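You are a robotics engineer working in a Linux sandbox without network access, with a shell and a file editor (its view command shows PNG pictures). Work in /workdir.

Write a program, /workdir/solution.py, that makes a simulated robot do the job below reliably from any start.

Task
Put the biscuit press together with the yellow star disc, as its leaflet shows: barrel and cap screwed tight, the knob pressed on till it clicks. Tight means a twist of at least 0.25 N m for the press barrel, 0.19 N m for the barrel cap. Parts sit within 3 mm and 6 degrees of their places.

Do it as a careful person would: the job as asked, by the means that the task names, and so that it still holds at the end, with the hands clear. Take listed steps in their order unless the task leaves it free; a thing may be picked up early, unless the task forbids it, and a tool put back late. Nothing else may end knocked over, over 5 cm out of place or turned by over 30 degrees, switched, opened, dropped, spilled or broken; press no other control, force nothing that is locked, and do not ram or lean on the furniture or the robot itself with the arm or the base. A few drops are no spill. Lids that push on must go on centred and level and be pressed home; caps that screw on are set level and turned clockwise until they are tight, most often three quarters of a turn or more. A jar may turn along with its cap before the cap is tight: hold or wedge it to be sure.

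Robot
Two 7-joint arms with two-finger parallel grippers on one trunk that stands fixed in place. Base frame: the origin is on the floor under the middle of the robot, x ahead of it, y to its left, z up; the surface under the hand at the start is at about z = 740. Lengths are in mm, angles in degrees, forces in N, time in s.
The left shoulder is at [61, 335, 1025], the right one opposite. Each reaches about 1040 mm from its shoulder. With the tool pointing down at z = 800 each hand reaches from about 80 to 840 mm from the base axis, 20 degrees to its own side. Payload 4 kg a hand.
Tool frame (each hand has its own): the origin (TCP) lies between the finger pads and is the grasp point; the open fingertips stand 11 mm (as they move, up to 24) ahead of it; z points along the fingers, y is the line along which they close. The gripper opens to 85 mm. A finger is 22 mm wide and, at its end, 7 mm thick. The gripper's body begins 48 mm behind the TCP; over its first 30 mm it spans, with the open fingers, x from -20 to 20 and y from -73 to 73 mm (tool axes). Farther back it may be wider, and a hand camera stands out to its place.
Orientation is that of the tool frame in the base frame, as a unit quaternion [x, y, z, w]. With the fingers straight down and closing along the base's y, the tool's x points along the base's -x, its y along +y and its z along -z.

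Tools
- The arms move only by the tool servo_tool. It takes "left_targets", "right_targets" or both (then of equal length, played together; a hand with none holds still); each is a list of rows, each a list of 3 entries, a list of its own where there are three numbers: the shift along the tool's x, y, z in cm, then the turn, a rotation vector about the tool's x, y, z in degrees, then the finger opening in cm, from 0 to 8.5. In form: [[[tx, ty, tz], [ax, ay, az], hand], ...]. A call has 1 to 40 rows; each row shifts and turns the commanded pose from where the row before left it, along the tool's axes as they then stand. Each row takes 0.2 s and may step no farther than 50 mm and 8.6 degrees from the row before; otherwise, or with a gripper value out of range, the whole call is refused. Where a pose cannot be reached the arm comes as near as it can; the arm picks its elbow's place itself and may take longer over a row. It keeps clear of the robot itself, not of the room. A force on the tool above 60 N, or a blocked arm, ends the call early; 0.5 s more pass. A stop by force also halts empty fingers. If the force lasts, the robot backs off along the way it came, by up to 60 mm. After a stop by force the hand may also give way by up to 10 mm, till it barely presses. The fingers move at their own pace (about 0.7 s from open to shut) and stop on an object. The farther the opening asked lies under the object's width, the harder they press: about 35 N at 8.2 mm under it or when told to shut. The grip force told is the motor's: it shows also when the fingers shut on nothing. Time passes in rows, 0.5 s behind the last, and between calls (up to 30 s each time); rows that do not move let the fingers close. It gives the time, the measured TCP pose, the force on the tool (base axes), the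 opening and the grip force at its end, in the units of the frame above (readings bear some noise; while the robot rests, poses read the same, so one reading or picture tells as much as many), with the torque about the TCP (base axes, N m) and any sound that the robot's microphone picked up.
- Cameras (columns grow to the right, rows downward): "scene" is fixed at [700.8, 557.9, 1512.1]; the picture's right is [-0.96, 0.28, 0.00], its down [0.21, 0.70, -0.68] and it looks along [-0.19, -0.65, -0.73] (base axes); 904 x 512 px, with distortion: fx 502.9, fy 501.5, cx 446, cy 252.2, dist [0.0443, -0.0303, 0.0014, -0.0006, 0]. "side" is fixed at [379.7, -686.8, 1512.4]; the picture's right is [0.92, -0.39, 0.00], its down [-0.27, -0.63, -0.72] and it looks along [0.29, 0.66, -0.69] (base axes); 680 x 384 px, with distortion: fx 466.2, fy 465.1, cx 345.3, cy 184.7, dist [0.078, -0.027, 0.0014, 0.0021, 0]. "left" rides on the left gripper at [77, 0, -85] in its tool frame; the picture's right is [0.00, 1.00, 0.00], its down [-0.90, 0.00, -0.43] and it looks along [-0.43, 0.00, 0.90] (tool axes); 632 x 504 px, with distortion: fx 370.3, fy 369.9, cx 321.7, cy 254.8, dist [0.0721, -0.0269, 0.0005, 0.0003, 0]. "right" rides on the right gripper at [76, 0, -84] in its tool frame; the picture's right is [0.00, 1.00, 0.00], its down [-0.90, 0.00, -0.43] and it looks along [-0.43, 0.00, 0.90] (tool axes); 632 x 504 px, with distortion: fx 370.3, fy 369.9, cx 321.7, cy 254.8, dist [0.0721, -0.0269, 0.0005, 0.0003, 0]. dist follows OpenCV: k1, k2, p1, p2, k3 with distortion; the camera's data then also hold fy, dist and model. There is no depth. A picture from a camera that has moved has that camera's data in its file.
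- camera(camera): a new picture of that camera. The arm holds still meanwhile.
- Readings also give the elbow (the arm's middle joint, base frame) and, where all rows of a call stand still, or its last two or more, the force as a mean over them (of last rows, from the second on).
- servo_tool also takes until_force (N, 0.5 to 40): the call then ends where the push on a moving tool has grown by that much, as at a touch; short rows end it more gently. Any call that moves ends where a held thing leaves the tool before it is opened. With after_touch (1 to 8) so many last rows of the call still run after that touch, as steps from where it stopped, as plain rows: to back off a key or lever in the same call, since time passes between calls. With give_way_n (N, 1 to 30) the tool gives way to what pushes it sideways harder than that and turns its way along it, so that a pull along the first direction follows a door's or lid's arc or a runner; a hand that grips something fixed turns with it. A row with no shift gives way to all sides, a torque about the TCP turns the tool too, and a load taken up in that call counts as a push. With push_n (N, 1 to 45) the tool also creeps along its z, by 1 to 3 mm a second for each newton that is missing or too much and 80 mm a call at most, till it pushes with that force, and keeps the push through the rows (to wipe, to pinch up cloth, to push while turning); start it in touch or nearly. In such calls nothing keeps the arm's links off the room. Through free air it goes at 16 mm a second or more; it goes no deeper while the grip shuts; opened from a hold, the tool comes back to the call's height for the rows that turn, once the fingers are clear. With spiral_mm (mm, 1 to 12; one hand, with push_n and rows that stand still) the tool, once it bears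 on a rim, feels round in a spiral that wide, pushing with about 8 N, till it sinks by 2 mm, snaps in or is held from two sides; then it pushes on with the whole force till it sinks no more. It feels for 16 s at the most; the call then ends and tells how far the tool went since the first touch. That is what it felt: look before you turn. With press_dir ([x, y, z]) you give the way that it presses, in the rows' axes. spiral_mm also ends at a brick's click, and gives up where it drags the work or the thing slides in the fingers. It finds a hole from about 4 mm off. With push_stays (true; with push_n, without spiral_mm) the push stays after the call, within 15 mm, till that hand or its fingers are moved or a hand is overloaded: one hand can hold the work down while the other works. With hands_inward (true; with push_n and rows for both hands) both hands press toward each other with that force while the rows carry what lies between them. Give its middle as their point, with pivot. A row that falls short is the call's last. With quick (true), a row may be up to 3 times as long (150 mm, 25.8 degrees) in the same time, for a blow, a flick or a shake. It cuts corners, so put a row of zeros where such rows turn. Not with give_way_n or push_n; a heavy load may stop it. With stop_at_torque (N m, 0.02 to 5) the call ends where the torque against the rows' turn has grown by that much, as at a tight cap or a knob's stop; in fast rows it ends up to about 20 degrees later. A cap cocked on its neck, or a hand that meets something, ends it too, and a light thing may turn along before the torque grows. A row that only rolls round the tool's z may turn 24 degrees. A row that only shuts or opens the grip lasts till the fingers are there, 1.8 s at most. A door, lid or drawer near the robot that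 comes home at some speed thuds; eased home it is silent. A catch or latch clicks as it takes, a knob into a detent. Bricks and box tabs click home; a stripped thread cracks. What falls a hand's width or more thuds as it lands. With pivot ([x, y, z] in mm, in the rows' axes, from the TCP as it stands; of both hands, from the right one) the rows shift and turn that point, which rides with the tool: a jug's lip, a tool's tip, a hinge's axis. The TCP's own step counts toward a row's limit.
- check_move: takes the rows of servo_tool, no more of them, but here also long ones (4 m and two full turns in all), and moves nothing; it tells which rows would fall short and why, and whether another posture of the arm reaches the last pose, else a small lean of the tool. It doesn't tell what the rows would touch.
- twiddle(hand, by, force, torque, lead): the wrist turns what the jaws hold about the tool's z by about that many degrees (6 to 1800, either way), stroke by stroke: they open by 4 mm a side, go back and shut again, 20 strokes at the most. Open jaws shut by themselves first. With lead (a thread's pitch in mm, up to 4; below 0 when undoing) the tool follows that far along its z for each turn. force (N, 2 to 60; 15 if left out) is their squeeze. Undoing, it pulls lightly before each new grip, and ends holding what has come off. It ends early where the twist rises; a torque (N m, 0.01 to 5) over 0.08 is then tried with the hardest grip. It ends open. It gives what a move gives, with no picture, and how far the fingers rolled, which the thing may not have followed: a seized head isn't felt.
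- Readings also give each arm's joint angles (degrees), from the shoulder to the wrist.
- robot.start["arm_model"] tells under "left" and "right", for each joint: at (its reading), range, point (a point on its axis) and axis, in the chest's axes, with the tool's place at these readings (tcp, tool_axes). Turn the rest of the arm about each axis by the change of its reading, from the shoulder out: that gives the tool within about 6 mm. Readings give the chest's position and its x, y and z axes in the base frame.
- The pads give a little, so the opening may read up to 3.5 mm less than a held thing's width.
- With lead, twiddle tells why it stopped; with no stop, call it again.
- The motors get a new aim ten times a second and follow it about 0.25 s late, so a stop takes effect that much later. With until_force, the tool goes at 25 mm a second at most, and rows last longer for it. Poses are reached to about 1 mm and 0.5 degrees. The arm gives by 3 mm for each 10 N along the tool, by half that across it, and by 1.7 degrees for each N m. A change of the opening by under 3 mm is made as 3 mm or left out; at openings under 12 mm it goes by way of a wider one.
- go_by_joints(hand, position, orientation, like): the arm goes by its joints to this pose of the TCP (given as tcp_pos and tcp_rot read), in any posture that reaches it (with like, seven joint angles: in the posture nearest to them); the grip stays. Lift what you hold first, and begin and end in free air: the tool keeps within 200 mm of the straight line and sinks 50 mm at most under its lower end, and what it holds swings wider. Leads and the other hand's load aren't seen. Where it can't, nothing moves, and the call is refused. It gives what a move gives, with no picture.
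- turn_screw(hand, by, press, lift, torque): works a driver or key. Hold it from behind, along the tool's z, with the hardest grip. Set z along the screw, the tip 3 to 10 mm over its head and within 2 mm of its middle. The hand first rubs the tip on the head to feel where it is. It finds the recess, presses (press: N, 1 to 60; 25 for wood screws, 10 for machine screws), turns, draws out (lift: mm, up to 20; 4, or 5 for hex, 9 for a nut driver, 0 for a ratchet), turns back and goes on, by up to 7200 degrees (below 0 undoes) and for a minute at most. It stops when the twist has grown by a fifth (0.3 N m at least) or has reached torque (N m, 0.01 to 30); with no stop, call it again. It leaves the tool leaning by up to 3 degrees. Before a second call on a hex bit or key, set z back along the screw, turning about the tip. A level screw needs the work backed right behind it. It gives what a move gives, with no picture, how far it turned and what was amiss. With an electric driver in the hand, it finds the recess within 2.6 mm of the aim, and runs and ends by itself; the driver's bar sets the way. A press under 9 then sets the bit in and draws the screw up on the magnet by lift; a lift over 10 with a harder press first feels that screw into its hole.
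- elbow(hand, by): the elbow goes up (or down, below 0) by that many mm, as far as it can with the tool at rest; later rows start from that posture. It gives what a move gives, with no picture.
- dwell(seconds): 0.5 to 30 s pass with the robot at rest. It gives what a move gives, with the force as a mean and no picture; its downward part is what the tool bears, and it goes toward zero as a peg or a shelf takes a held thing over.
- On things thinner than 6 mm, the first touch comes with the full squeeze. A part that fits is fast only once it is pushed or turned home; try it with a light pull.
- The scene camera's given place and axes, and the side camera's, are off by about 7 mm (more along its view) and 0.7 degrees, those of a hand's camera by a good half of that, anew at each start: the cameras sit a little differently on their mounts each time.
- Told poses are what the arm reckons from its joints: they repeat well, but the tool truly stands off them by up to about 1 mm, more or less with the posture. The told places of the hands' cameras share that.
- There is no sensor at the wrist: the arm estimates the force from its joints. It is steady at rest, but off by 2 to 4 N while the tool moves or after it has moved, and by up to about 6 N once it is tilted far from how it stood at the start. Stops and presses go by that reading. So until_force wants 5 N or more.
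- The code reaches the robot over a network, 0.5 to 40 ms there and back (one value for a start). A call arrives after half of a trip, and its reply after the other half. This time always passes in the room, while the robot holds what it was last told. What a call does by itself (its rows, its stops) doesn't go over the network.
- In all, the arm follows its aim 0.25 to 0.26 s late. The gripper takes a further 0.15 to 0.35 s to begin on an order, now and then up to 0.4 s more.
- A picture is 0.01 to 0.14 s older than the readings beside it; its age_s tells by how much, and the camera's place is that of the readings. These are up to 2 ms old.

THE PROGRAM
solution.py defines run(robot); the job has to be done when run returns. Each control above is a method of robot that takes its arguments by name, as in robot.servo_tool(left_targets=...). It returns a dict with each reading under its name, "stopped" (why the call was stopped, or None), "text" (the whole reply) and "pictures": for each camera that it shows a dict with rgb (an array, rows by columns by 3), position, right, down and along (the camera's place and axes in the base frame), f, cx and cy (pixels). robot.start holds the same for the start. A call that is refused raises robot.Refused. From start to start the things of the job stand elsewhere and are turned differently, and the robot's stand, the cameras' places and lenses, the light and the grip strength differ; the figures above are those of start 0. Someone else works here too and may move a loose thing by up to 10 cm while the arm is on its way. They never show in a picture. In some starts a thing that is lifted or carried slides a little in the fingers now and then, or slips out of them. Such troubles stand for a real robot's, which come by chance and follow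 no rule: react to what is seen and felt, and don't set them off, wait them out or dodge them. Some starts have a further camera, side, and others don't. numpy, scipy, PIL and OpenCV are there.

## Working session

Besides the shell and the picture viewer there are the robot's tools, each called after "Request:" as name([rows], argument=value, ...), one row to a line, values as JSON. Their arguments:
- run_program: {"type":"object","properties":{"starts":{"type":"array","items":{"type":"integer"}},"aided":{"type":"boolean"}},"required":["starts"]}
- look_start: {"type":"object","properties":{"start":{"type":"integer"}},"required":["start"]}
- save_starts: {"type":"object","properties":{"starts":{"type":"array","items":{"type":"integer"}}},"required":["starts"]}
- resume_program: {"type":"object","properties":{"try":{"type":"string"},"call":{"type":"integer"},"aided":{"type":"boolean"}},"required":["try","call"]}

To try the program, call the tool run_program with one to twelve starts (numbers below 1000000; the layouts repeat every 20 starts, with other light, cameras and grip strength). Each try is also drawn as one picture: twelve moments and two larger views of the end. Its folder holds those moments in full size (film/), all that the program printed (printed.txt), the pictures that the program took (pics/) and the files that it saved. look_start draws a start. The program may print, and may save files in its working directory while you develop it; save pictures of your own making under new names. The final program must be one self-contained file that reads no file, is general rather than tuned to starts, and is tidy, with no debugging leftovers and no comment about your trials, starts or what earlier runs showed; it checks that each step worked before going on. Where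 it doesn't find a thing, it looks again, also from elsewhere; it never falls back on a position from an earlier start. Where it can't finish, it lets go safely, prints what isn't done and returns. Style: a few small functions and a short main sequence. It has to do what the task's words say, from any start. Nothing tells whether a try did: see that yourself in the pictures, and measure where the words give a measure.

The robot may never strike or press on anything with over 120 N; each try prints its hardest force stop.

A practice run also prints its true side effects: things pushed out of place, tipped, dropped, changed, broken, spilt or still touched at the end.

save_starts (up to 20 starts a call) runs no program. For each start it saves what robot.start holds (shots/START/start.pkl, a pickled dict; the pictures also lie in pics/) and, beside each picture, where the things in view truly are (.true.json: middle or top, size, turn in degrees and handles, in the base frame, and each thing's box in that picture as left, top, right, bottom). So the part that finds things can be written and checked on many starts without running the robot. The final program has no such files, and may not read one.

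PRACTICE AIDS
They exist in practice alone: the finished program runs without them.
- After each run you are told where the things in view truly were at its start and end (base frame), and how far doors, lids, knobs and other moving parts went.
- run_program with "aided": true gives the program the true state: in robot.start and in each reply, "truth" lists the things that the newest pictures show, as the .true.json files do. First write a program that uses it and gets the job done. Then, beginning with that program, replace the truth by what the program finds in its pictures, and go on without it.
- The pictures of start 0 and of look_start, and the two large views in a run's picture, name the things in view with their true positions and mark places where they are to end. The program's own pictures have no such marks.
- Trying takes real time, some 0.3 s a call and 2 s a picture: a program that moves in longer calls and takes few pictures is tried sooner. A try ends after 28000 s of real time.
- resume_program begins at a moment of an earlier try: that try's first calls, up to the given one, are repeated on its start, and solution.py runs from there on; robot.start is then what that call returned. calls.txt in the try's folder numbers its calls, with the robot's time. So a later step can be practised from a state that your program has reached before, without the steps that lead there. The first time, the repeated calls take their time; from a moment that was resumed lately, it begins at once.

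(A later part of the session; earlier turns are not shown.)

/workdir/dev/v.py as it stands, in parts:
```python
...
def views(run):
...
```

Request:
run_program(starts=[170,173,176,178,180,181,182,183], aided=true)

```text
start 170: the program ran to its end; ended at 282 s after 178 calls; force stops 0; side effects: none; picture: runs/059_start170/film.png
truly, at the start (base frame, mm): biscuit press foot middle [622.0, -110.0, 752.0], turned -165.0 degrees; yellow star disc middle [657.0, -386.0, 761.0], turned 101.0 degrees; press plunger middle [754.0, -38.0, 813.0], turned -16.0 degrees; press barrel middle [583.0, -243.0, 763.0], turned -18.0 degrees; barrel cap middle [611.0, 68.0, 750.0], turned -96.0 degrees; plunger knob middle [699.0, -167.0, 754.0], turned -148.0 degrees; pink flower disc middle [580.0, -401.0, 761.0], turned 101.0 degrees; pressing block middle [580.0, 235.0, 752.0], turned 90.0 degrees; disc rest middle [657.0, -386.0, 749.0], turned -169.0 degrees; pressing block middle [670.0, 235.0, 752.0], turned 90.0 degrees; green clover disc middle [733.0, -371.0, 761.0], turned 101.0 degrees; strainer plate middle [590.0, 340.0, 748.0], turned 90.0 degrees
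truly, at the end (base frame, mm): biscuit press foot middle [397.0, 38.0, 752.0], turned -117.0 degrees; yellow star disc middle [397.0, 38.0, 754.0], turned 108.0 degrees; press plunger middle [754.0, -38.0, 813.0], turned -16.0 degrees; press barrel middle [583.0, -243.0, 763.0], turned -18.0 degrees; barrel cap middle [611.0, 68.0, 750.0], turned -96.0 degrees; plunger knob middle [699.0, -167.0, 754.0], turned -148.0 degrees; pink flower disc middle [580.0, -401.0, 761.0], turned 101.0 degrees; strainer plate middle [590.0, 340.0, 748.0], turned 90.0 degrees; disc rest middle [657.0, -386.0, 749.0], turned -169.0 degrees; pressing block middle [580.0, 235.0, 752.0], turned 90.0 degrees; green clover disc middle [733.0, -371.0, 761.0], turned 101.0 degrees; pressing plate middle [710.0, 340.0, 753.0], turned 90.0 degrees; pressing block middle [670.0, 235.0, 752.0], turned 90.0 degrees
dropped yellow disc 12 mm off
Trouble: the yellow disc slipped out of the fingers.
Trouble: the disc had fallen onto the foot.

t=282 calls=178 views=37 cpu=33

start 173: the program ran to its end; ended at 333 s after 218 calls; force stops 0; side effects: none; picture: runs/059_start173/film.png
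truly, at the start (base frame, mm): biscuit press foot middle [547.0, -154.0, 752.0], turned -142.0 degrees; yellow star disc middle [531.0, -261.0, 761.0], turned 102.0 degrees; press plunger middle [628.0, 115.0, 813.0], turned -107.0 degrees; press barrel middle [625.0, 218.0, 763.0], turned -23.0 degrees; barrel cap middle [377.0, -114.0, 750.0], turned -88.0 degrees; plunger knob middle [692.0, -45.0, 754.0], turned -115.0 degrees; pink flower disc middle [455.0, -277.0, 761.0], turned 102.0 degrees; disc rest middle [531.0, -261.0, 749.0], turned -168.0 degrees; green clover disc middle [607.0, -245.0, 761.0], turned 102.0 degrees; pressing block middle [530.0, 385.0, 752.0], turned 90.0 degrees; pressing block middle [620.0, 385.0, 752.0], turned 90.0 degrees; carton leaflet middle [886.0, 180.0, 873.0], turned 90.0 degrees; biscuit press leaflet middle [874.0, -263.0, 873.0], turned -91.0 degrees; thrust collar middle [705.0, 385.0, 744.0], turned 90.0 degrees
truly, at the end (base frame, mm): biscuit press foot middle [419.0, 38.0, 752.0], turned -94.0 degrees; yellow star disc middle [421.0, 37.0, 754.0], turned 62.0 degrees; press plunger middle [628.0, 115.0, 813.0], turned -107.0 degrees; press barrel middle [625.0, 218.0, 763.0], turned -23.0 degrees; barrel cap middle [377.0, -114.0, 750.0], turned -88.0 degrees; plunger knob middle [692.0, -45.0, 754.0], turned -115.0 degrees; strainer plate middle [540.0, 490.0, 748.0], turned 90.0 degrees; pressing block middle [530.0, 385.0, 752.0], turned 90.0 degrees; pressing block middle [620.0, 385.0, 752.0], turned 90.0 degrees; pink flower disc middle [455.0, -277.0, 761.0], turned 102.0 degrees; pressing plate middle [660.0, 490.0, 753.0], turned 90.0 degrees; disc rest middle [531.0, -261.0, 749.0], turned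 -168.0 degrees; thrust collar middle [705.0, 385.0, 744.0], turned 90.0 degrees; green clover disc middle [607.0, -245.0, 761.0], turned 102.0 degrees
Trouble: the views of the foot do not agree.
dropped yellow disc 6 mm off
Trouble: the yellow disc slipped out of the fingers.
Trouble: the disc had fallen onto the foot.

t=333 calls=218 views=46 cpu=46

start 176: the program ran to its end; ended at 342 s after 196 calls; force stops 0; side effects: none; picture: runs/059_start176/film.png
truly, at the start (base frame, mm): biscuit press foot middle [736.0, 152.0, 752.0], turned -119.0 degrees; yellow star disc middle [619.0, -260.0, 761.0], turned 87.0 degrees; press plunger middle [629.0, -71.0, 813.0], turned 162.0 degrees; press barrel middle [741.0, -82.0, 763.0], turned -8.0 degrees; barrel cap middle [612.0, 106.0, 750.0], turned 41.0 degrees; plunger knob middle [814.0, -162.0, 754.0], turned -20.0 degrees; pressing block middle [630.0, 385.0, 752.0], turned 90.0 degrees; strainer plate middle [640.0, 490.0, 748.0], turned 90.0 degrees; pressing block middle [720.0, 385.0, 752.0], turned 90.0 degrees; pressing plate middle [760.0, 490.0, 753.0], turned 90.0 degrees; thrust collar middle [805.0, 385.0, 744.0], turned 90.0 degrees
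truly, at the end (base frame, mm): biscuit press foot middle [439.0, -17.0, 752.0], turned -42.0 degrees; yellow star disc middle [438.0, -17.0, 754.0], turned 161.0 degrees; press plunger middle [629.0, -71.0, 813.0], turned 162.0 degrees; press barrel middle [741.0, -82.0, 763.0], turned -8.0 degrees; barrel cap middle [613.0, 107.0, 750.0], turned 41.0 degrees; plunger knob middle [814.0, -162.0, 754.0], turned -20.0 degrees; strainer plate middle [640.0, 490.0, 748.0], turned 90.0 degrees; pressing block middle [630.0, 385.0, 752.0], turned 90.0 degrees; pressing block middle [720.0, 385.0, 752.0], turned 90.0 degrees; disc rest middle [619.0, -260.0, 749.0], turned 177.0 degrees; pressing plate middle [760.0, 490.0, 753.0], turned 90.0 degrees; green clover disc middle [697.0, -265.0, 761.0], turned 87.0 degrees
dropped yellow disc 2 mm off
Trouble: the yellow disc slipped out of the fingers.
Trouble: the disc had fallen onto the foot.

t=342 calls=196 views=41 cpu=46

start 178: the program ran to its end; ended at 392 s after 233 calls; force stops 0; side effects: none; picture: runs/059_start178/film.png
truly, at the start (base frame, mm): biscuit press foot middle [638.0, -70.0, 752.0], turned -174.0 degrees; yellow star disc middle [589.0, -243.0, 761.0], turned 83.0 degrees; press plunger middle [460.0, 161.0, 813.0], turned 159.0 degrees; press barrel middle [525.0, -57.0, 763.0], turned -86.0 degrees; barrel cap middle [711.0, 222.0, 750.0], turned -59.0 degrees; plunger knob middle [514.0, 66.0, 754.0], turned -58.0 degrees; pink flower disc middle [511.0, -234.0, 761.0], turned 83.0 degrees; disc rest middle [589.0, -243.0, 749.0], turned 173.0 degrees; green clover disc middle [666.0, -253.0, 761.0], turned 83.0 degrees; pressing block middle [530.0,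 385.0, 752.0], turned 90.0 degrees; biscuit press leaflet middle [892.0, -260.0, 873.0], turned -90.0 degrees; pressing block middle [620.0, 385.0, 752.0], turned 90.0 degrees
truly, at the end (base frame, mm): biscuit press foot middle [395.0, 19.0, 752.0], turned -113.0 degrees; yellow star disc middle [395.0, 19.0, 754.0], turned 96.0 degrees; press plunger middle [460.0, 161.0, 813.0], turned 159.0 degrees; press barrel middle [525.0, -57.0, 763.0], turned -86.0 degrees; barrel cap middle [711.0, 222.0, 750.0], turned -59.0 degrees; plunger knob middle [514.0, 66.0, 754.0], turned -58.0 degrees; strainer plate middle [540.0, 490.0, 748.0], turned 90.0 degrees; pressing block middle [530.0, 385.0, 752.0], turned 90.0 degrees; pressing block middle [620.0, 385.0, 752.0], turned 90.0 degrees; pressing plate middle [660.0, 490.0, 753.0], turned 90.0 degrees; pink flower disc middle [511.0, -234.0, 761.0], turned 83.0 degrees; thrust collar middle [705.0, 385.0, 744.0], turned 90.0 degrees; disc rest middle [589.0, -243.0, 749.0], turned 173.0 degrees; green clover disc middle [666.0, -253.0, 761.0], turned 83.0 degrees
dropped yellow disc 10 mm off
Trouble: the yellow disc slipped out of the fingers.
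Trouble: the foot slipped out of the fingers.
Trouble: the yellow disc is nowhere to be seen.
Trouble: the disc had fallen onto the foot.

t=392 calls=233 views=49 cpu=45

start 180: the program ran to its end; ended at 340 s after 204 calls; force stops 0; side effects: none; picture: runs/059_start180/film.png
truly, at the start (base frame, mm): biscuit press foot middle [582.0, -317.0, 752.0], turned -86.0 degrees; yellow star disc middle [625.0, -225.0, 761.0], turned 90.0 degrees; press plunger middle [691.0, 64.0, 813.0], turned -171.0 degrees; press barrel middle [503.0, -102.0, 763.0], turned 157.0 degrees; barrel cap middle [651.0, 244.0, 750.0], turned 109.0 degrees; plunger knob middle [511.0, 40.0, 754.0], turned 77.0 degrees; pink flower disc middle [547.0, -225.0, 761.0], turned 90.0 degrees; disc rest middle [625.0, -225.0, 749.0], turned -180.0 degrees; green clover disc middle [703.0, -225.0, 761.0], turned 90.0 degrees; biscuit press leaflet middle [845.0, -260.0, 873.0], turned -89.0 degrees; pressing block middle [530.0, 385.0, 752.0], turned 90.0 degrees; pressing block middle [620.0, 385.0, 752.0], turned 90.0 degrees; thrust collar middle [705.0, 385.0, 744.0], turned 90.0 degrees; strainer plate middle [540.0, 490.0, 748.0], turned 90.0 degrees; carton leaflet middle [886.0, 180.0, 873.0], turned 90.0 degrees
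truly, at the end (base frame, mm): 
dropped yellow disc 15 mm off
Trouble: the yellow disc slipped out of the fingers.
Trouble: the disc had fallen onto the foot.

t=340 calls=204 views=41 cpu=44

start 181: the program ran to its end; ended at 353 s after 210 calls; force stops 0; side effects: none; picture: runs/059_start181/film.png
truly, at the start (base frame, mm): biscuit press foot middle [612.0, -165.0, 752.0], turned 78.0 degrees; yellow star disc middle [681.0, -310.0, 761.0], turned 81.0 degrees; press plunger middle [687.0, -221.0, 813.0], turned -102.0 degrees; press barrel middle [437.0, -1.0, 763.0], turned 48.0 degrees; barrel cap middle [617.0, -8.0, 750.0], turned -42.0 degrees; plunger knob middle [763.0, -28.0, 754.0], turned 108.0 degrees; pink flower disc middle [604.0, -298.0, 761.0], turned 81.0 degrees; disc rest middle [681.0, -310.0, 749.0], turned 171.0 degrees; pressing block middle [580.0, 335.0, 752.0], turned 90.0 degrees; green clover disc middle [758.0, -322.0, 761.0], turned 81.0 degrees
truly, at the end (base frame, mm): biscuit press foot middle [402.0, 0.0, 752.0], turned 46.0 degrees; yellow star disc middle [402.0, 0.0, 754.0], turned -77.0 degrees; press plunger middle [687.0, -221.0, 813.0], turned -102.0 degrees; press barrel middle [580.0, 10.0, 764.0], turned 94.0 degrees; barrel cap middle [623.0, -39.0, 750.0], turned -54.0 degrees; plunger knob middle [763.0, -28.0, 754.0], turned 108.0 degrees; pink flower disc middle [604.0, -298.0, 761.0], turned 81.0 degrees; pressing plate middle [710.0, 440.0, 753.0], turned 90.0 degrees; disc rest middle [681.0, -310.0, 749.0], turned 171.0 degrees; green clover disc middle [758.0, -322.0, 761.0], turned 81.0 degrees; thrust collar middle [755.0, 335.0, 744.0], turned 90.0 degrees
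Trouble: the barrel is no longer where it was.
dropped yellow disc 14 mm off
Trouble: the yellow disc slipped out of the fingers.
Trouble: the disc had fallen onto the foot.

t=353 calls=210 views=46 cpu=47

start 182: the program ran to its end; ended at 332 s after 218 calls; force stops 0; side effects: none; picture: runs/059_start182/film.png
truly, at the start (base frame, mm): biscuit press foot middle [650.0, 178.0, 752.0], turned -165.0 degrees; yellow star disc middle [588.0, -277.0, 761.0], turned 92.0 degrees; press plunger middle [780.0, -49.0, 813.0], turned -141.0 degrees; press barrel middle [630.0, -71.0, 763.0], turned 177.0 degrees; barrel cap middle [656.0, -180.0, 750.0], turned -167.0 degrees; plunger knob middle [736.0, -206.0, 754.0], turned -171.0 degrees; pressing block middle [580.0, 335.0, 752.0], turned 90.0 degrees; pressing block middle [670.0, 335.0, 752.0], turned 90.0 degrees; strainer plate middle [590.0, 440.0, 748.0], turned 90.0 degrees; pressing plate middle [710.0, 440.0, 753.0], turned 90.0 degrees; thrust collar middle [755.0, 335.0, 744.0], turned 90.0 degrees; pink flower disc middle [510.0, -280.0, 761.0], turned 92.0 degrees; disc rest middle [588.0, -277.0, 749.0], turned -178.0 degrees; green clover disc middle [666.0, -274.0, 761.0], turned 92.0 degrees
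truly, at the end (base frame, mm): biscuit press foot middle [396.0, -19.0, 752.0], turned -168.0 degrees; yellow star disc middle [395.0, -19.0, 754.0], turned -101.0 degrees; press plunger middle [780.0, -49.0, 813.0], turned -141.0 degrees; press barrel middle [630.0, -71.0, 763.0], turned 177.0 degrees; barrel cap middle [656.0, -180.0, 750.0], turned -167.0 degrees; plunger knob middle [736.0, -206.0, 754.0], turned -171.0 degrees; pressing block middle [580.0, 335.0, 752.0], turned 90.0 degrees; pink flower disc middle [510.0, -280.0, 761.0], turned 92.0 degrees; disc rest middle [588.0, -277.0, 749.0], turned -178.0 degrees; pressing plate middle [710.0, 440.0, 753.0], turned 90.0 degrees; pressing block middle [670.0, 335.0, 752.0], turned 90.0 degrees; green clover disc middle [666.0, -274.0, 761.0], turned 92.0 degrees; thrust collar middle [755.0, 335.0, 744.0], turned 90.0 degrees
Trouble: the foot is no longer where it was.
dropped yellow disc 15 mm off
Trouble: the yellow disc slipped out of the fingers.
Trouble: the disc had fallen onto the foot.

t=332 calls=218 views=45 cpu=37

start 183: the program ran to its end; ended at 312 s after 191 calls; force stops 0; side effects: none; picture: runs/059_start183/film.png
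truly, at the start (base frame, mm): biscuit press foot middle [668.0, -209.0, 752.0], turned 10.0 degrees; yellow star disc middle [599.0, -376.0, 761.0], turned 71.0 degrees; press plunger middle [671.0, -125.0, 813.0], turned 48.0 degrees; press barrel middle [637.0, 103.0, 763.0], turned -17.0 degrees; barrel cap middle [756.0, -211.0, 750.0], turned 110.0 degrees; plunger knob middle [519.0, -75.0, 754.0], turned 37.0 degrees; pink flower disc middle [526.0, -350.0, 761.0], turned 71.0 degrees; disc rest middle [599.0, -376.0, 749.0], turned 161.0 degrees; green clover disc middle [673.0, -402.0, 761.0], turned 71.0 degrees; pressing block middle [580.0, 285.0, 752.0], turned 90.0 degrees; pressing block middle [670.0, 285.0, 752.0], turned 90.0 degrees; strainer plate middle [590.0, 390.0, 748.0], turned 90.0 degrees; pressing plate middle [710.0, 390.0, 753.0], turned 90.0 degrees; biscuit press leaflet middle [927.0, -373.0, 873.0], turned -91.0 degrees; carton leaflet middle [936.0, 80.0, 873.0], turned 90.0 degrees
truly, at the end (base frame, mm): biscuit press foot middle [401.0, 1.0, 752.0], turned 14.0 degrees; yellow star disc middle [402.0, 2.0, 754.0], turned -117.0 degrees; press plunger middle [671.0, -125.0, 813.0], turned 48.0 degrees; press barrel middle [637.0, 103.0, 763.0], turned -17.0 degrees; barrel cap middle [756.0, -211.0, 750.0], turned 110.0 degrees; plunger knob middle [519.0, -75.0, 754.0], turned 37.0 degrees; pink flower disc middle [526.0, -350.0, 761.0], turned 71.0 degrees; strainer plate middle [590.0, 390.0, 748.0], turned 90.0 degrees; disc rest middle [599.0, -376.0, 749.0], turned 161.0 degrees; green clover disc middle [673.0, -402.0, 761.0], turned 71.0 degrees; pressing block middle [580.0, 285.0, 752.0], turned 90.0 degrees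; pressing block middle [670.0, 285.0, 752.0], turned 90.0 degrees
dropped yellow disc 14 mm off
Trouble: the yellow disc slipped out of the fingers.
Trouble: the disc had fallen onto the foot.

t=312 calls=191 views=38 cpu=34
```

```bash
cd /workdir; grep 'feel_top' runs/059_start180/log.txt | tail -1; cd dev; export OMP_NUM_THREADS=1; python3 - <<'E'
from v import *
for run in ('059_start181','058_start177'):
    V=views(run); last=None
    for n,v in enumerate(V):
        t=[(t['name'][:9],t['centre'][:2],t['yaw']) for t in v.e['truth'] if t['name'] in('press barrel',)]
        if t and t!=last: print(run,n,v.e['call'],t); last=t
E
cd ..; grep -n -B22 -m1 'LOST barrel' runs/059_start181/log.txt | sed -e 's/  */ /g' -e 's/ J \[[^]]*\] ez [0-9]*//' | cut -c1-180
```

```text
 331.1 c199    = feel_top -0.1
059_start181 2 7 [('press bar', [437.0, -1.0], 48.0)]
059_start181 5 26 [('press bar', [580.0, 10.0], 94.0)]
058_start177 2 7 [('press bar', [496.0, -96.0], -19.0)]
058_start177 5 27 [('press bar', [401.0, -100.0], 95.0)]
72- 114.6 c54 = see foot [396.4 166.7 0. ] score 1.00 share 1.00 err [-3.6 3.7 0.2] true [400.0, 163.0, 752.0] tilt 0 yaw 88.0
73- 114.6 c54 = camera_error_from [3.5 0.6 4.2] [0.08, 0.28, 0.05] foot [399.1 161.4 0. ] res 0.48
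74- 114.6 c54 > calibrate right
75- 114.6 c54 > place_foot 
76- 114.6 c54 > look_round right
77- 118.4 c55 . L servo 14 [438.2 501.1 275.2] yaw 120 lean 0.1 w 85.2 F [0.3, -0.3, -2.0] 
78- 123.3 c56 . R servo 21 [403.4 220.9 139.1] yaw -4 lean 0.4 w 85.2 F [0.4, 1.5, 0.6] 
79- 125.0 c57 . R elbow 0 {'by': 300} [403.6 221.4 139.4] yaw -4 lean 0.4 w 85.2 F [1.9, 1.2, -0.4] right hand out of reach, approached as far as the arm can: row 1
80- 125.0 c58 view 13 right
81- 125.0 c58 = see foot [399.9 161.7 0. ] score 1.00 share 1.00 err [-0.1 -1.3 0.2] true [400.0, 163.0, 752.0] tilt 0 yaw 88.0
82- 126.5 c59 . R servo 4 [399.6 161.7 53.9] yaw -5 lean 0.1 w 85.2 F [3.3, 0.9, -0.5] 
83- 126.5 c60 view 14 right
84- 126.5 c60 = see foot [401.7 162.7 0. ] score 0.94 share 1.00 err [ 1.7 -0.3 0.2] true [400.0, 163.0, 752.0] tilt 0 yaw 88.0
85- 129.8 c61 . R servo 13 [367. 165.5 70.1] yaw -94 lean 0.2 w 85.2 F [2.3, 2.1, -0.9] 
86- 129.8 c62 view 15 right
87- 129.8 c62 = see foot [399.9 161.4 0. ] score 0.99 share 0.96 err [-0.1 -1.6 0.2] true [400.0, 163.0, 752.0] tilt 0 yaw 88.0
88- 133.2 c63 . R servo 13 [400.4 161.2 54. ] yaw 176 lean 0.1 w 85.2 F [0.0, 0.1, -0.7] 
89- 134.9 c64 . R elbow 0 {'by': 300} [400.6 161.5 54.5] yaw 176 lean 0.2 w 85.2 F [1.6, 1.1, 0.1] right hand out of reach, approached as far as the arm can: row 1
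90- 134.9 c65 view 16 right
91- 134.9 c65 = see foot [397.5 164.4 0. ] score 1.00 share 1.00 err [-2.5 1.4 0.2] true [400.0, 163.0, 752.0] tilt 0 yaw 88.0
92- 136.4 c66 . R servo 4 [392.7 104.2 139.3] yaw 176 lean 0.3 w 85.2 F [1.1, 0.5, 0.9] 
93- 136.4 c67 view 17 right
94: 136.4 c67 = lose LOST barrel [403.3 -45.5 23.4]
```

```bash
cd /workdir; sed -n '1,50p' runs/059_start181/log.txt | sed -e 's/  */ /g' -e 's/ J \[[^]]*\] ez [0-9]*//' | cut -c1-230 | sed -n '4,46p'; cd dev; python3 v.py 059_start181 2 3 4 5 6 7
```

```text
 4.7 c2 . L go_by 0 [439.6 500. 274.8] yaw 120 lean 0.1 w 85.2 F [1.1, 0.6, -1.2] 
 5.6 c3 . R servo 2 [ 436.7 -324.1 319.1] yaw 0 lean 0.0 w 85.2 F [0.8, -0.2, -0.2] 
 10.4 c4 . R go_by 0 [ 440. -499.8 275.3] yaw -120 lean 0.2 w 85.2 F [2.1, 0.8, -2.4] 
 10.4 c4 > survey 
 10.4 c5 = choose look over the table price 5 of 65/65
 25.9 c6 . R servo 11 [ 634.8 -209.9 300.2] yaw -100 lean 0.4 w 85.2 F [0.8, 1.8, -1.7] 
 25.9 c7 view 2 right
 33.2 c8 . R servo 11 [ 440.2 -501. 275. ] yaw -120 lean 0.3 w 85.2 F [2.0, 1.2, -0.2] 
 33.2 c9 = choose look over the table price 7 of 73/73
 36.4 c10 . L servo 13 [606. 111.4 298.6] yaw 40 lean 0.3 w 85.2 F [0.3, 1.5, -0.9] 
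 36.4 c11 view 3 left
 36.4 c12 = choose look over the table price 3 of 118/118
 42.5 c13 . L servo 10 [438.9 -40.2 298.4] yaw 100 lean 0.2 w 85.2 F [0.7, 1.4, -0.9] 
 42.5 c14 view 4 left
 42.5 c14 = survey foot [ 613.1 -163.4 -0. ] ax [0. 0. 1.]; plunger [ 688.1 -221.2 0. ] ax [0. 0. 1.]; cap [623.5 -10.3 0. ] ax [0. 0. 1.]; yellow disc [ 681.4 -311. 19. ] ax [0. 0. 1.]; knob [762.5 -38. 0. ] ax [0. 0. 1.]; barrel
 42.5 c14 > feel_table left
 42.5 c15 = choose feel the table price 11 of 21/24
 48.0 c16 . L servo 12 [560.5 141. 45.7] yaw 135 lean 0.3 w 0.0 F [-0.7, -1.3, -1.1] 
 52.3 c17 . L servo 28 {'until_force': 6} [560.9 140.3 23.8] yaw 135 lean 0.3 w 0.0 F [-0.2, 0.0, 1.0] stopped in row 18 (left hand): force lies on the row's line, as far along as the tool got
 53.4 c18 . L servo 3 [560.6 140.7 53.4] yaw 135 lean 0.3 w 0.0 F [1.0, -0.2, -2.3] 
 53.4 c18 > feel_table right
 56.6 c19 . L servo 13 [439.5 500.2 275.5] yaw 120 lean 0.3 w 0.0 F [0.8, -0.7, -2.1] 
 56.6 c20 = choose feel the table price 12 of 21/24
 61.7 c21 . R servo 22 [558.7 140.9 44.7] yaw -105 lean 0.1 w 0.0 F [1.4, -0.3, -0.4] 
 66.0 c22 . R servo 28 {'until_force': 6} [558.8 140.9 23.8] yaw -105 lean 0.2 w 0.0 F [1.8, -0.1, -0.1] stopped in row 19 (right hand): force lies on the row's line, as far along as the tool got
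 67.1 c23 . R servo 3 [558.3 140.9 53.7] yaw -105 lean 0.1 w 0.0 F [2.2, 1.2, -2.5] 
 67.1 c23 > calibrate left
 67.1 c23 > place_foot 
 67.1 c23 > pick foot
 67.1 c24 = choose take the foot price 13 of 261/504
 72.0 c25 . R servo 10 [ 614.2 -162. 78.8] yaw -90 lean 8.3 w 83.7 F [1.4, 0.8, -0.2] 
 72.0 c26 view 5 right
 72.0 c26 = see foot [ 611.5 -165.7 -0. ] score 1.00 share 1.00 err [-0.5 -0.7 0.2] true [612.0, -165.0, 752.0] tilt 0 yaw 78.0
 73.2 c27 . R servo 2 [ 610.9 -164.4 50.8] yaw -90 lean 7.9 w 83.7 F [3.1, 3.1, -0.8] 
 75.2 c28 . R servo 7 {'until_force': 10} [ 611.5 -164.1 22.8] yaw -90 lean 7.9 w 83.7 F [1.8, 0.5, -1.0] 
 75.2 c29 view 6 right
 75.2 c29 = see foot [ 611.4 -168.6 -0. ] score 0.95 share 1.00 err [-0.6 -3.6 0.2] true [612.0, -165.0, 752.0] tilt 0 yaw 78.0
 77.2 c30 . R servo 1 [ 611.6 -163.8 23.2] yaw -90 lean 8.3 w 56.7 F [1.4, 0.9, -2.0] 
 78.0 c31 . R servo 1 [ 611.6 -163.8 23.2] yaw -90 lean 8.3 w 56.7 F [1.3, 0.9, -1.9] 
 79.1 c32 . R servo 3 [ 612.4 -164. 48. ] yaw -90 lean 8.2 w 56.7 F [1.6, 1.1, -0.4] 
 79.1 c32 > set_down right
 79.1 c33 = choose set the foot down price 78 of 50/54
 83.5 c34 . R servo 18 [397.2 164. 51.2] yaw -80 lean 8.0 w 56.7 F [2.8, 0.6, -0.4] 
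```

View /workdir/dev/m1.png

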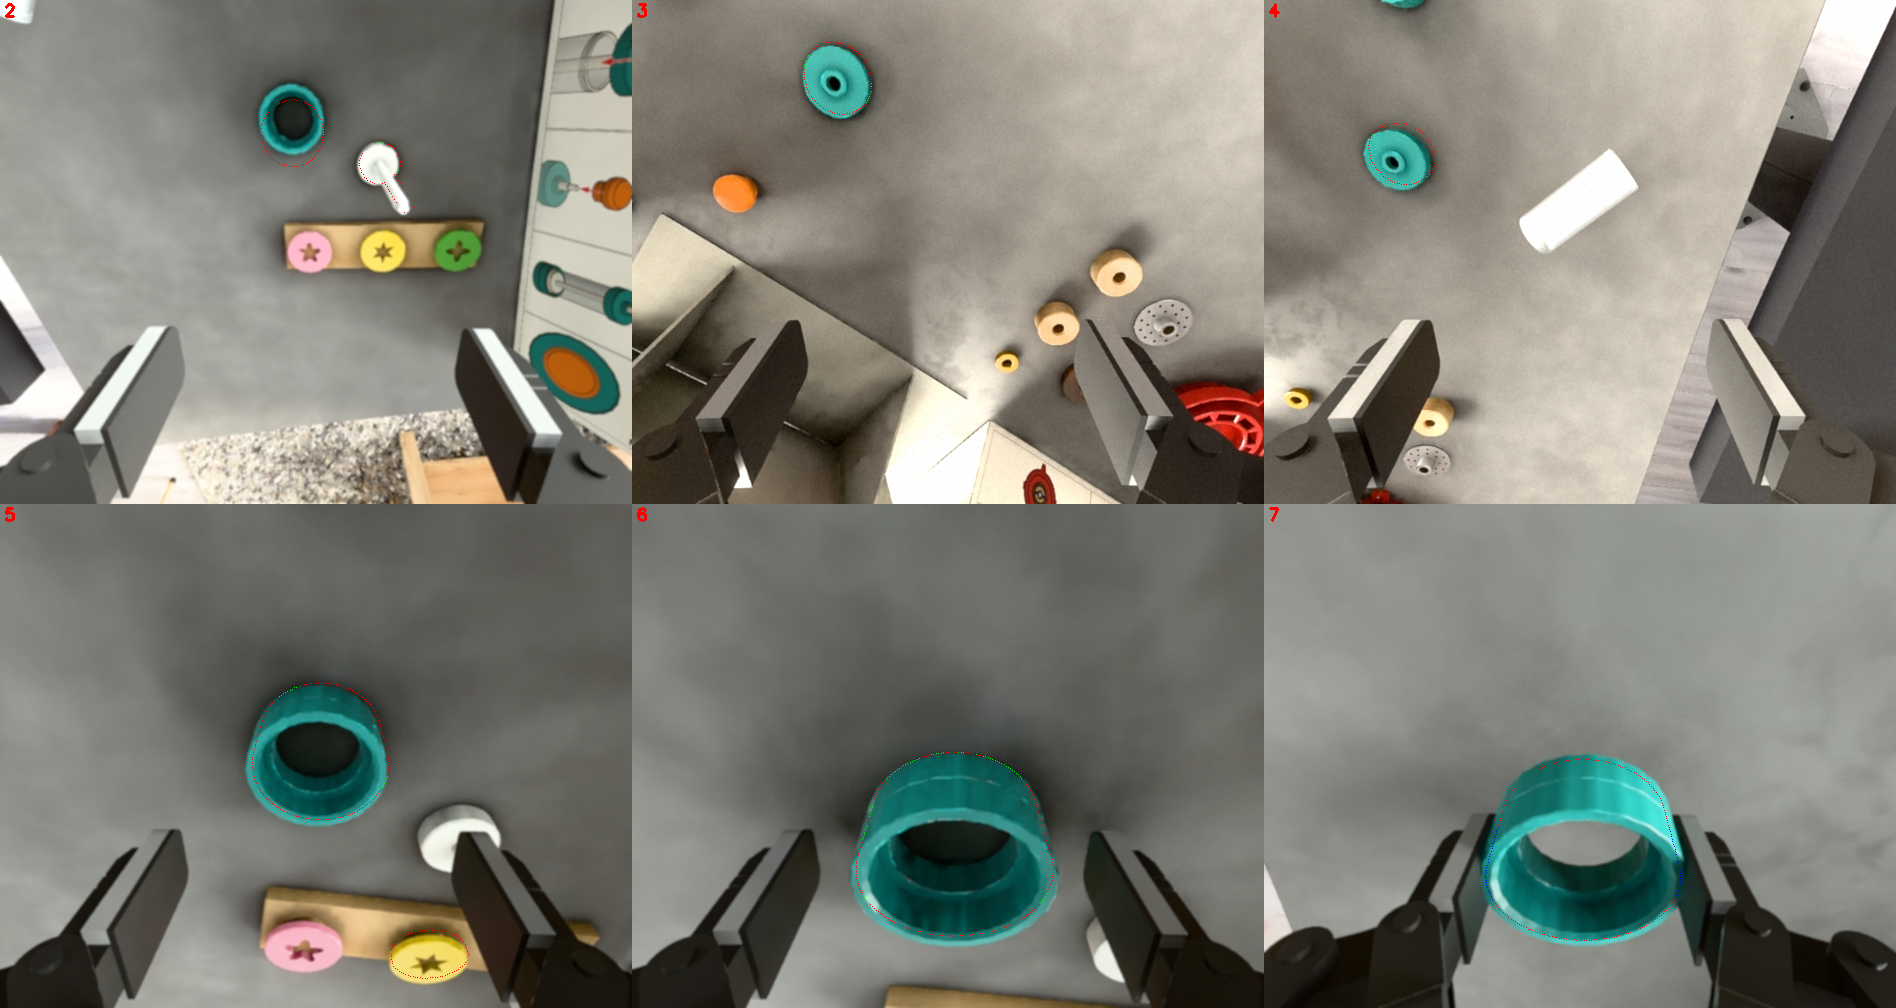

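```bash
cd /workdir; ls; ls dev; wc -l src/*; cat dev/build.sh; cat dev/footer.py
```

```text
dev
pics
runs
shots
solution.py
src
start0
all.py
build.sh
cam.py
data.py
data2.py
ed.py
exp.py
exp_a.py
exp_drop.py
exp_flip.py
exp_over.py
exp_short.py
exp_state.py
fk.py
footer.py
hops.py
layouts.py
lg.sh
lib0.py
load.py
m1.png
m2.png
m3.png
mkstate.py
mont.py
s1.txt
shape.py
shape2.py
shape3.py
sum.py
t1.py
t10.py
t11.py
t12.py
t13.py
t14.py
t15.py
t16.py
t17.py
t18.py
t19.py
t2.py
t20.py
t21.py
t22.py
t23.py
t24.py
t25.py
t26.py
t27.py
t28.py
t3.py
t4.py
t5.py
t6.py
t7.py
t8.py
t9.py
v.py
v0.py
  184 src/10_geometry.py
  325 src/20_vision.py
  202 src/30_arm.py
  241 src/40_table.py
  165 src/50_handling.py
  343 src/60_steps.py
 1460 total
#!/bin/bash
# build.sh [final] [extra.py]: concatenates the pieces into solution.py
cd /workdir
cat src/[0-9]*.py > solution.py
if [ "$1" != final ]; then cat dev/footer.py "$@" >> solution.py; fi
python3 -c "import solution" && wc -l solution.py; rm -rf __pycache__


# ================= development logging (not part of the final program) =================
import time as _time, pickle as _pickle, traceback as _tb
np.set_printoptions(precision=1, suppress=True, linewidth=220)
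_NAMES={'foot':'biscuit press foot','press':'biscuit press foot','yellow disc':'yellow star disc','barrel':'press barrel','plunger':'press plunger','cap':'barrel cap','knob':'plunger knob'}
class _D: t=0; truth=[]; log=None; views=[]; depth=0; n=0; calls=0; table=None
def _L(*a):
    if _D.log is None: _D.log=open('log.txt','w')
    print('%6.1f c%d'%(_D.t,_D.calls),'  '*_D.depth,*a,file=_D.log,flush=True)
def _tr(part):
    for t in _D.truth:
        if t['name']==_NAMES[part.name]: return t
def _cmp(part,pose):
    t=_tr(part)
    if not t: return ''
    p=[q for q in PARTS if _NAMES[q.name]==t['name']][0]
    return 'err %s true %s tilt %s yaw %s'%(middle_of(p,pose)+UP*740-t['centre'],t['centre'],t['tilt'],t['yaw'])
def _ps(p): return '%s yaw %.0f lean %.1f'%(p.p,bearing(spin(swing(p.axis,-UP))@-p.R[:,0]),angle(p.axis,-UP))
_STD=('time','left_','right_','chest','right joints','left joints')
def _extra(r): return ' | '.join(l for l in r['text'].split('\n') if not l.startswith(_STD))[:400]
class _Robot:
    def __init__(s,r): s._r=r; s.start=r.start; s.Refused=r.Refused
    def __getattr__(s,k):
        f=getattr(s._r,k)
        def g(**kw):
            try: r=f(**kw)
            except s.Refused as e: _L('REFUSED',k,e); raise
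            _D.calls+=1
            if 'time' in r: _D.t=r['time']
            if k=='camera':
                _D.truth=r.get('truth') or []
                if isinstance(_D.truth,dict): _D.truth=_D.truth['things']
            elif k=='check_move':
                if 'every row is in reach' not in r['text']: _L('check',list(kw)[0][:1],r['text'].replace('\n',' ')[:260])
            else:
                sd='left' if 'left_targets' in kw or kw.get('hand')=='left' else 'right'
                if k=='dwell': _L('dwell T',r['left_ft_torque'],r['right_ft_torque'],'F',r['left_wrist_force'],r['right_wrist_force'],_extra(r))
                else:
                    p=Pose(np.array(r[sd+'_tcp_pos'])-UP*740,Rotation.from_quat(r[sd+'_tcp_rot']).as_matrix())
                    _L('.',sd[0].upper(),k[:5],len(kw.get(sd+'_targets',[])),{a:b for a,b in kw.items() if 'targets' not in a and a not in('hand','position','orientation','like')} or '',_ps(p),'w',r[sd+'_gripper_width'],'F',r[sd+'_wrist_force'],'J',np.array(r[sd+'_joint angles']).round().astype(int),'ez',round(r[sd+'_elbow'][2]-740),_extra(r).replace('the force on the tool changed by as much as was asked; the commanded pose now','force')[:300])
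            return r
        return g
def _wrap(owner,name,before=None,after=None):
    f=owner[name] if isinstance(owner,dict) else getattr(owner,name)
    def g(*a,**k):
        if before: _L('>',name,before(*a,**k))
        _D.depth+=bool(before)
        try: r=f(*a,**k)
        except Trouble as e:
            if not hasattr(e,'seen'): e.seen=1; _L('TROUBLE in',name,e)
            raise
        finally: _D.depth-=bool(before)
        if after:
            m=after(r,*a,**k)
            if m is not None: _L('=',name,m)
        return r
    if isinstance(owner,dict): owner[name]=g
    else: setattr(owner,name,g)
def _nm(*a,**k): return ' '.join(getattr(x,'name',getattr(x,'side','')) for x in a if isinstance(x,(Part,Arm)))
_G=globals()
for _n in ('pick','set_down','feel_table','place_foot','calibrate','insert','screw','withdraw','fit_part','centre','tip_out','look_round'): _wrap(_G,_n,_nm)
_wrap(_G,'feel_top',_nm,lambda r,*a:'%.1f'%r)
_wrap(Table,'survey',_nm,lambda r,t,*a,**k:'; '.join('%s %s ax %s'%(p.name,q.p,q.axis) for p,q in t.places.items())+' clutter %d'%len(t.clutter))
_wrap(Table,'lose',None,lambda r,t,p,near:'LOST %s %s'%(p.name,near))
_wrap(Table,'see',None,lambda r,t,arm,v,p,*a:'%s %s score %.2f share %.2f %s'%(p.name,r.p,_D.last.score,_D.last.share,_cmp(p,r)))
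_wrap(Table,'choose',None,lambda r,t,options,what:'%s price %.0f of %d/%d'%(what,[o[0] for o in options if o[2] is r[1]][0],sum(o[0]<np.inf for o in options),len(options)))
def _keep(r,*a): _D.last=r
_wrap(_G,'refit',None,_keep)
def _keepfit(r,*a,**k): _D.fits.append(r.score)
_D.fits=[]
_wrap(_G,'fit',None,_keepfit)
def _mh0(arm,v): _D.fits=[]; _D.h0=arm.hold; return ''
_wrap(_G,'measure_hold',_mh0,lambda r,arm,v:'%s moved %s (underside %s) turned %s scores %s %s'%(arm.part.name,arm.hold@(UP*arm.part.grip)-_D.h0@(UP*arm.part.grip),arm.hold.p-_D.h0.p,swing(_D.h0.axis,arm.hold.axis),' '.join('%.2f'%x for x in _D.fits),_cmp(arm.part,v.tool@arm.hold)))
_wrap(_G,'camera_error_from',None,lambda r,*a:'%s %s foot %s res %.2f'%(r[0].p,np.round(rotvec_of(r[0].R),2).tolist(),r[1].p,r[2]))
_View=View.__init__
def _view(self,picture,arm):
    _View(self,picture,arm)
    t=_D.table
    e=dict(n=len(_D.views),call=_D.calls,side=arm.side,pic={k:v for k,v in picture.items() if k!='rgb'},png=cv2.imencode('.png',picture['rgb'])[1].tobytes(),table=arm.table,w=arm.opening,error=(arm.camera_error.p,arm.camera_error.R),mount=(arm.mount.p,arm.mount.R),doubt=arm.camera_doubt,truth=_D.truth,part=arm.part and arm.part.name,hold=arm.part and (arm.hold.p,arm.hold.R),places={p.name:(q.p,q.R) for p,q in t.places.items()},fitted=[p.name for p in t.fitted])
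    _D.views.append(e); _L('view',e['n'],arm.side)
View.__init__=_view
_Table=Table.__init__
def _table(self,robot): _D.table=self; self.places={}; self.fitted=[]; _Table(self,robot)
Table.__init__=_table
_run=run
def run(robot):
    t0=_time.process_time()
    try: _run(_Robot(robot))
    except Exception: _L(_tb.format_exc()); print(_tb.format_exc()[-700:])
    finally:
        _pickle.dump(_D.views,open('views.pkl','wb')); print('t=%.0f calls=%d views=%d cpu=%.0f'%(_D.t,_D.calls,len(_D.views),_time.process_time()-t0))
```

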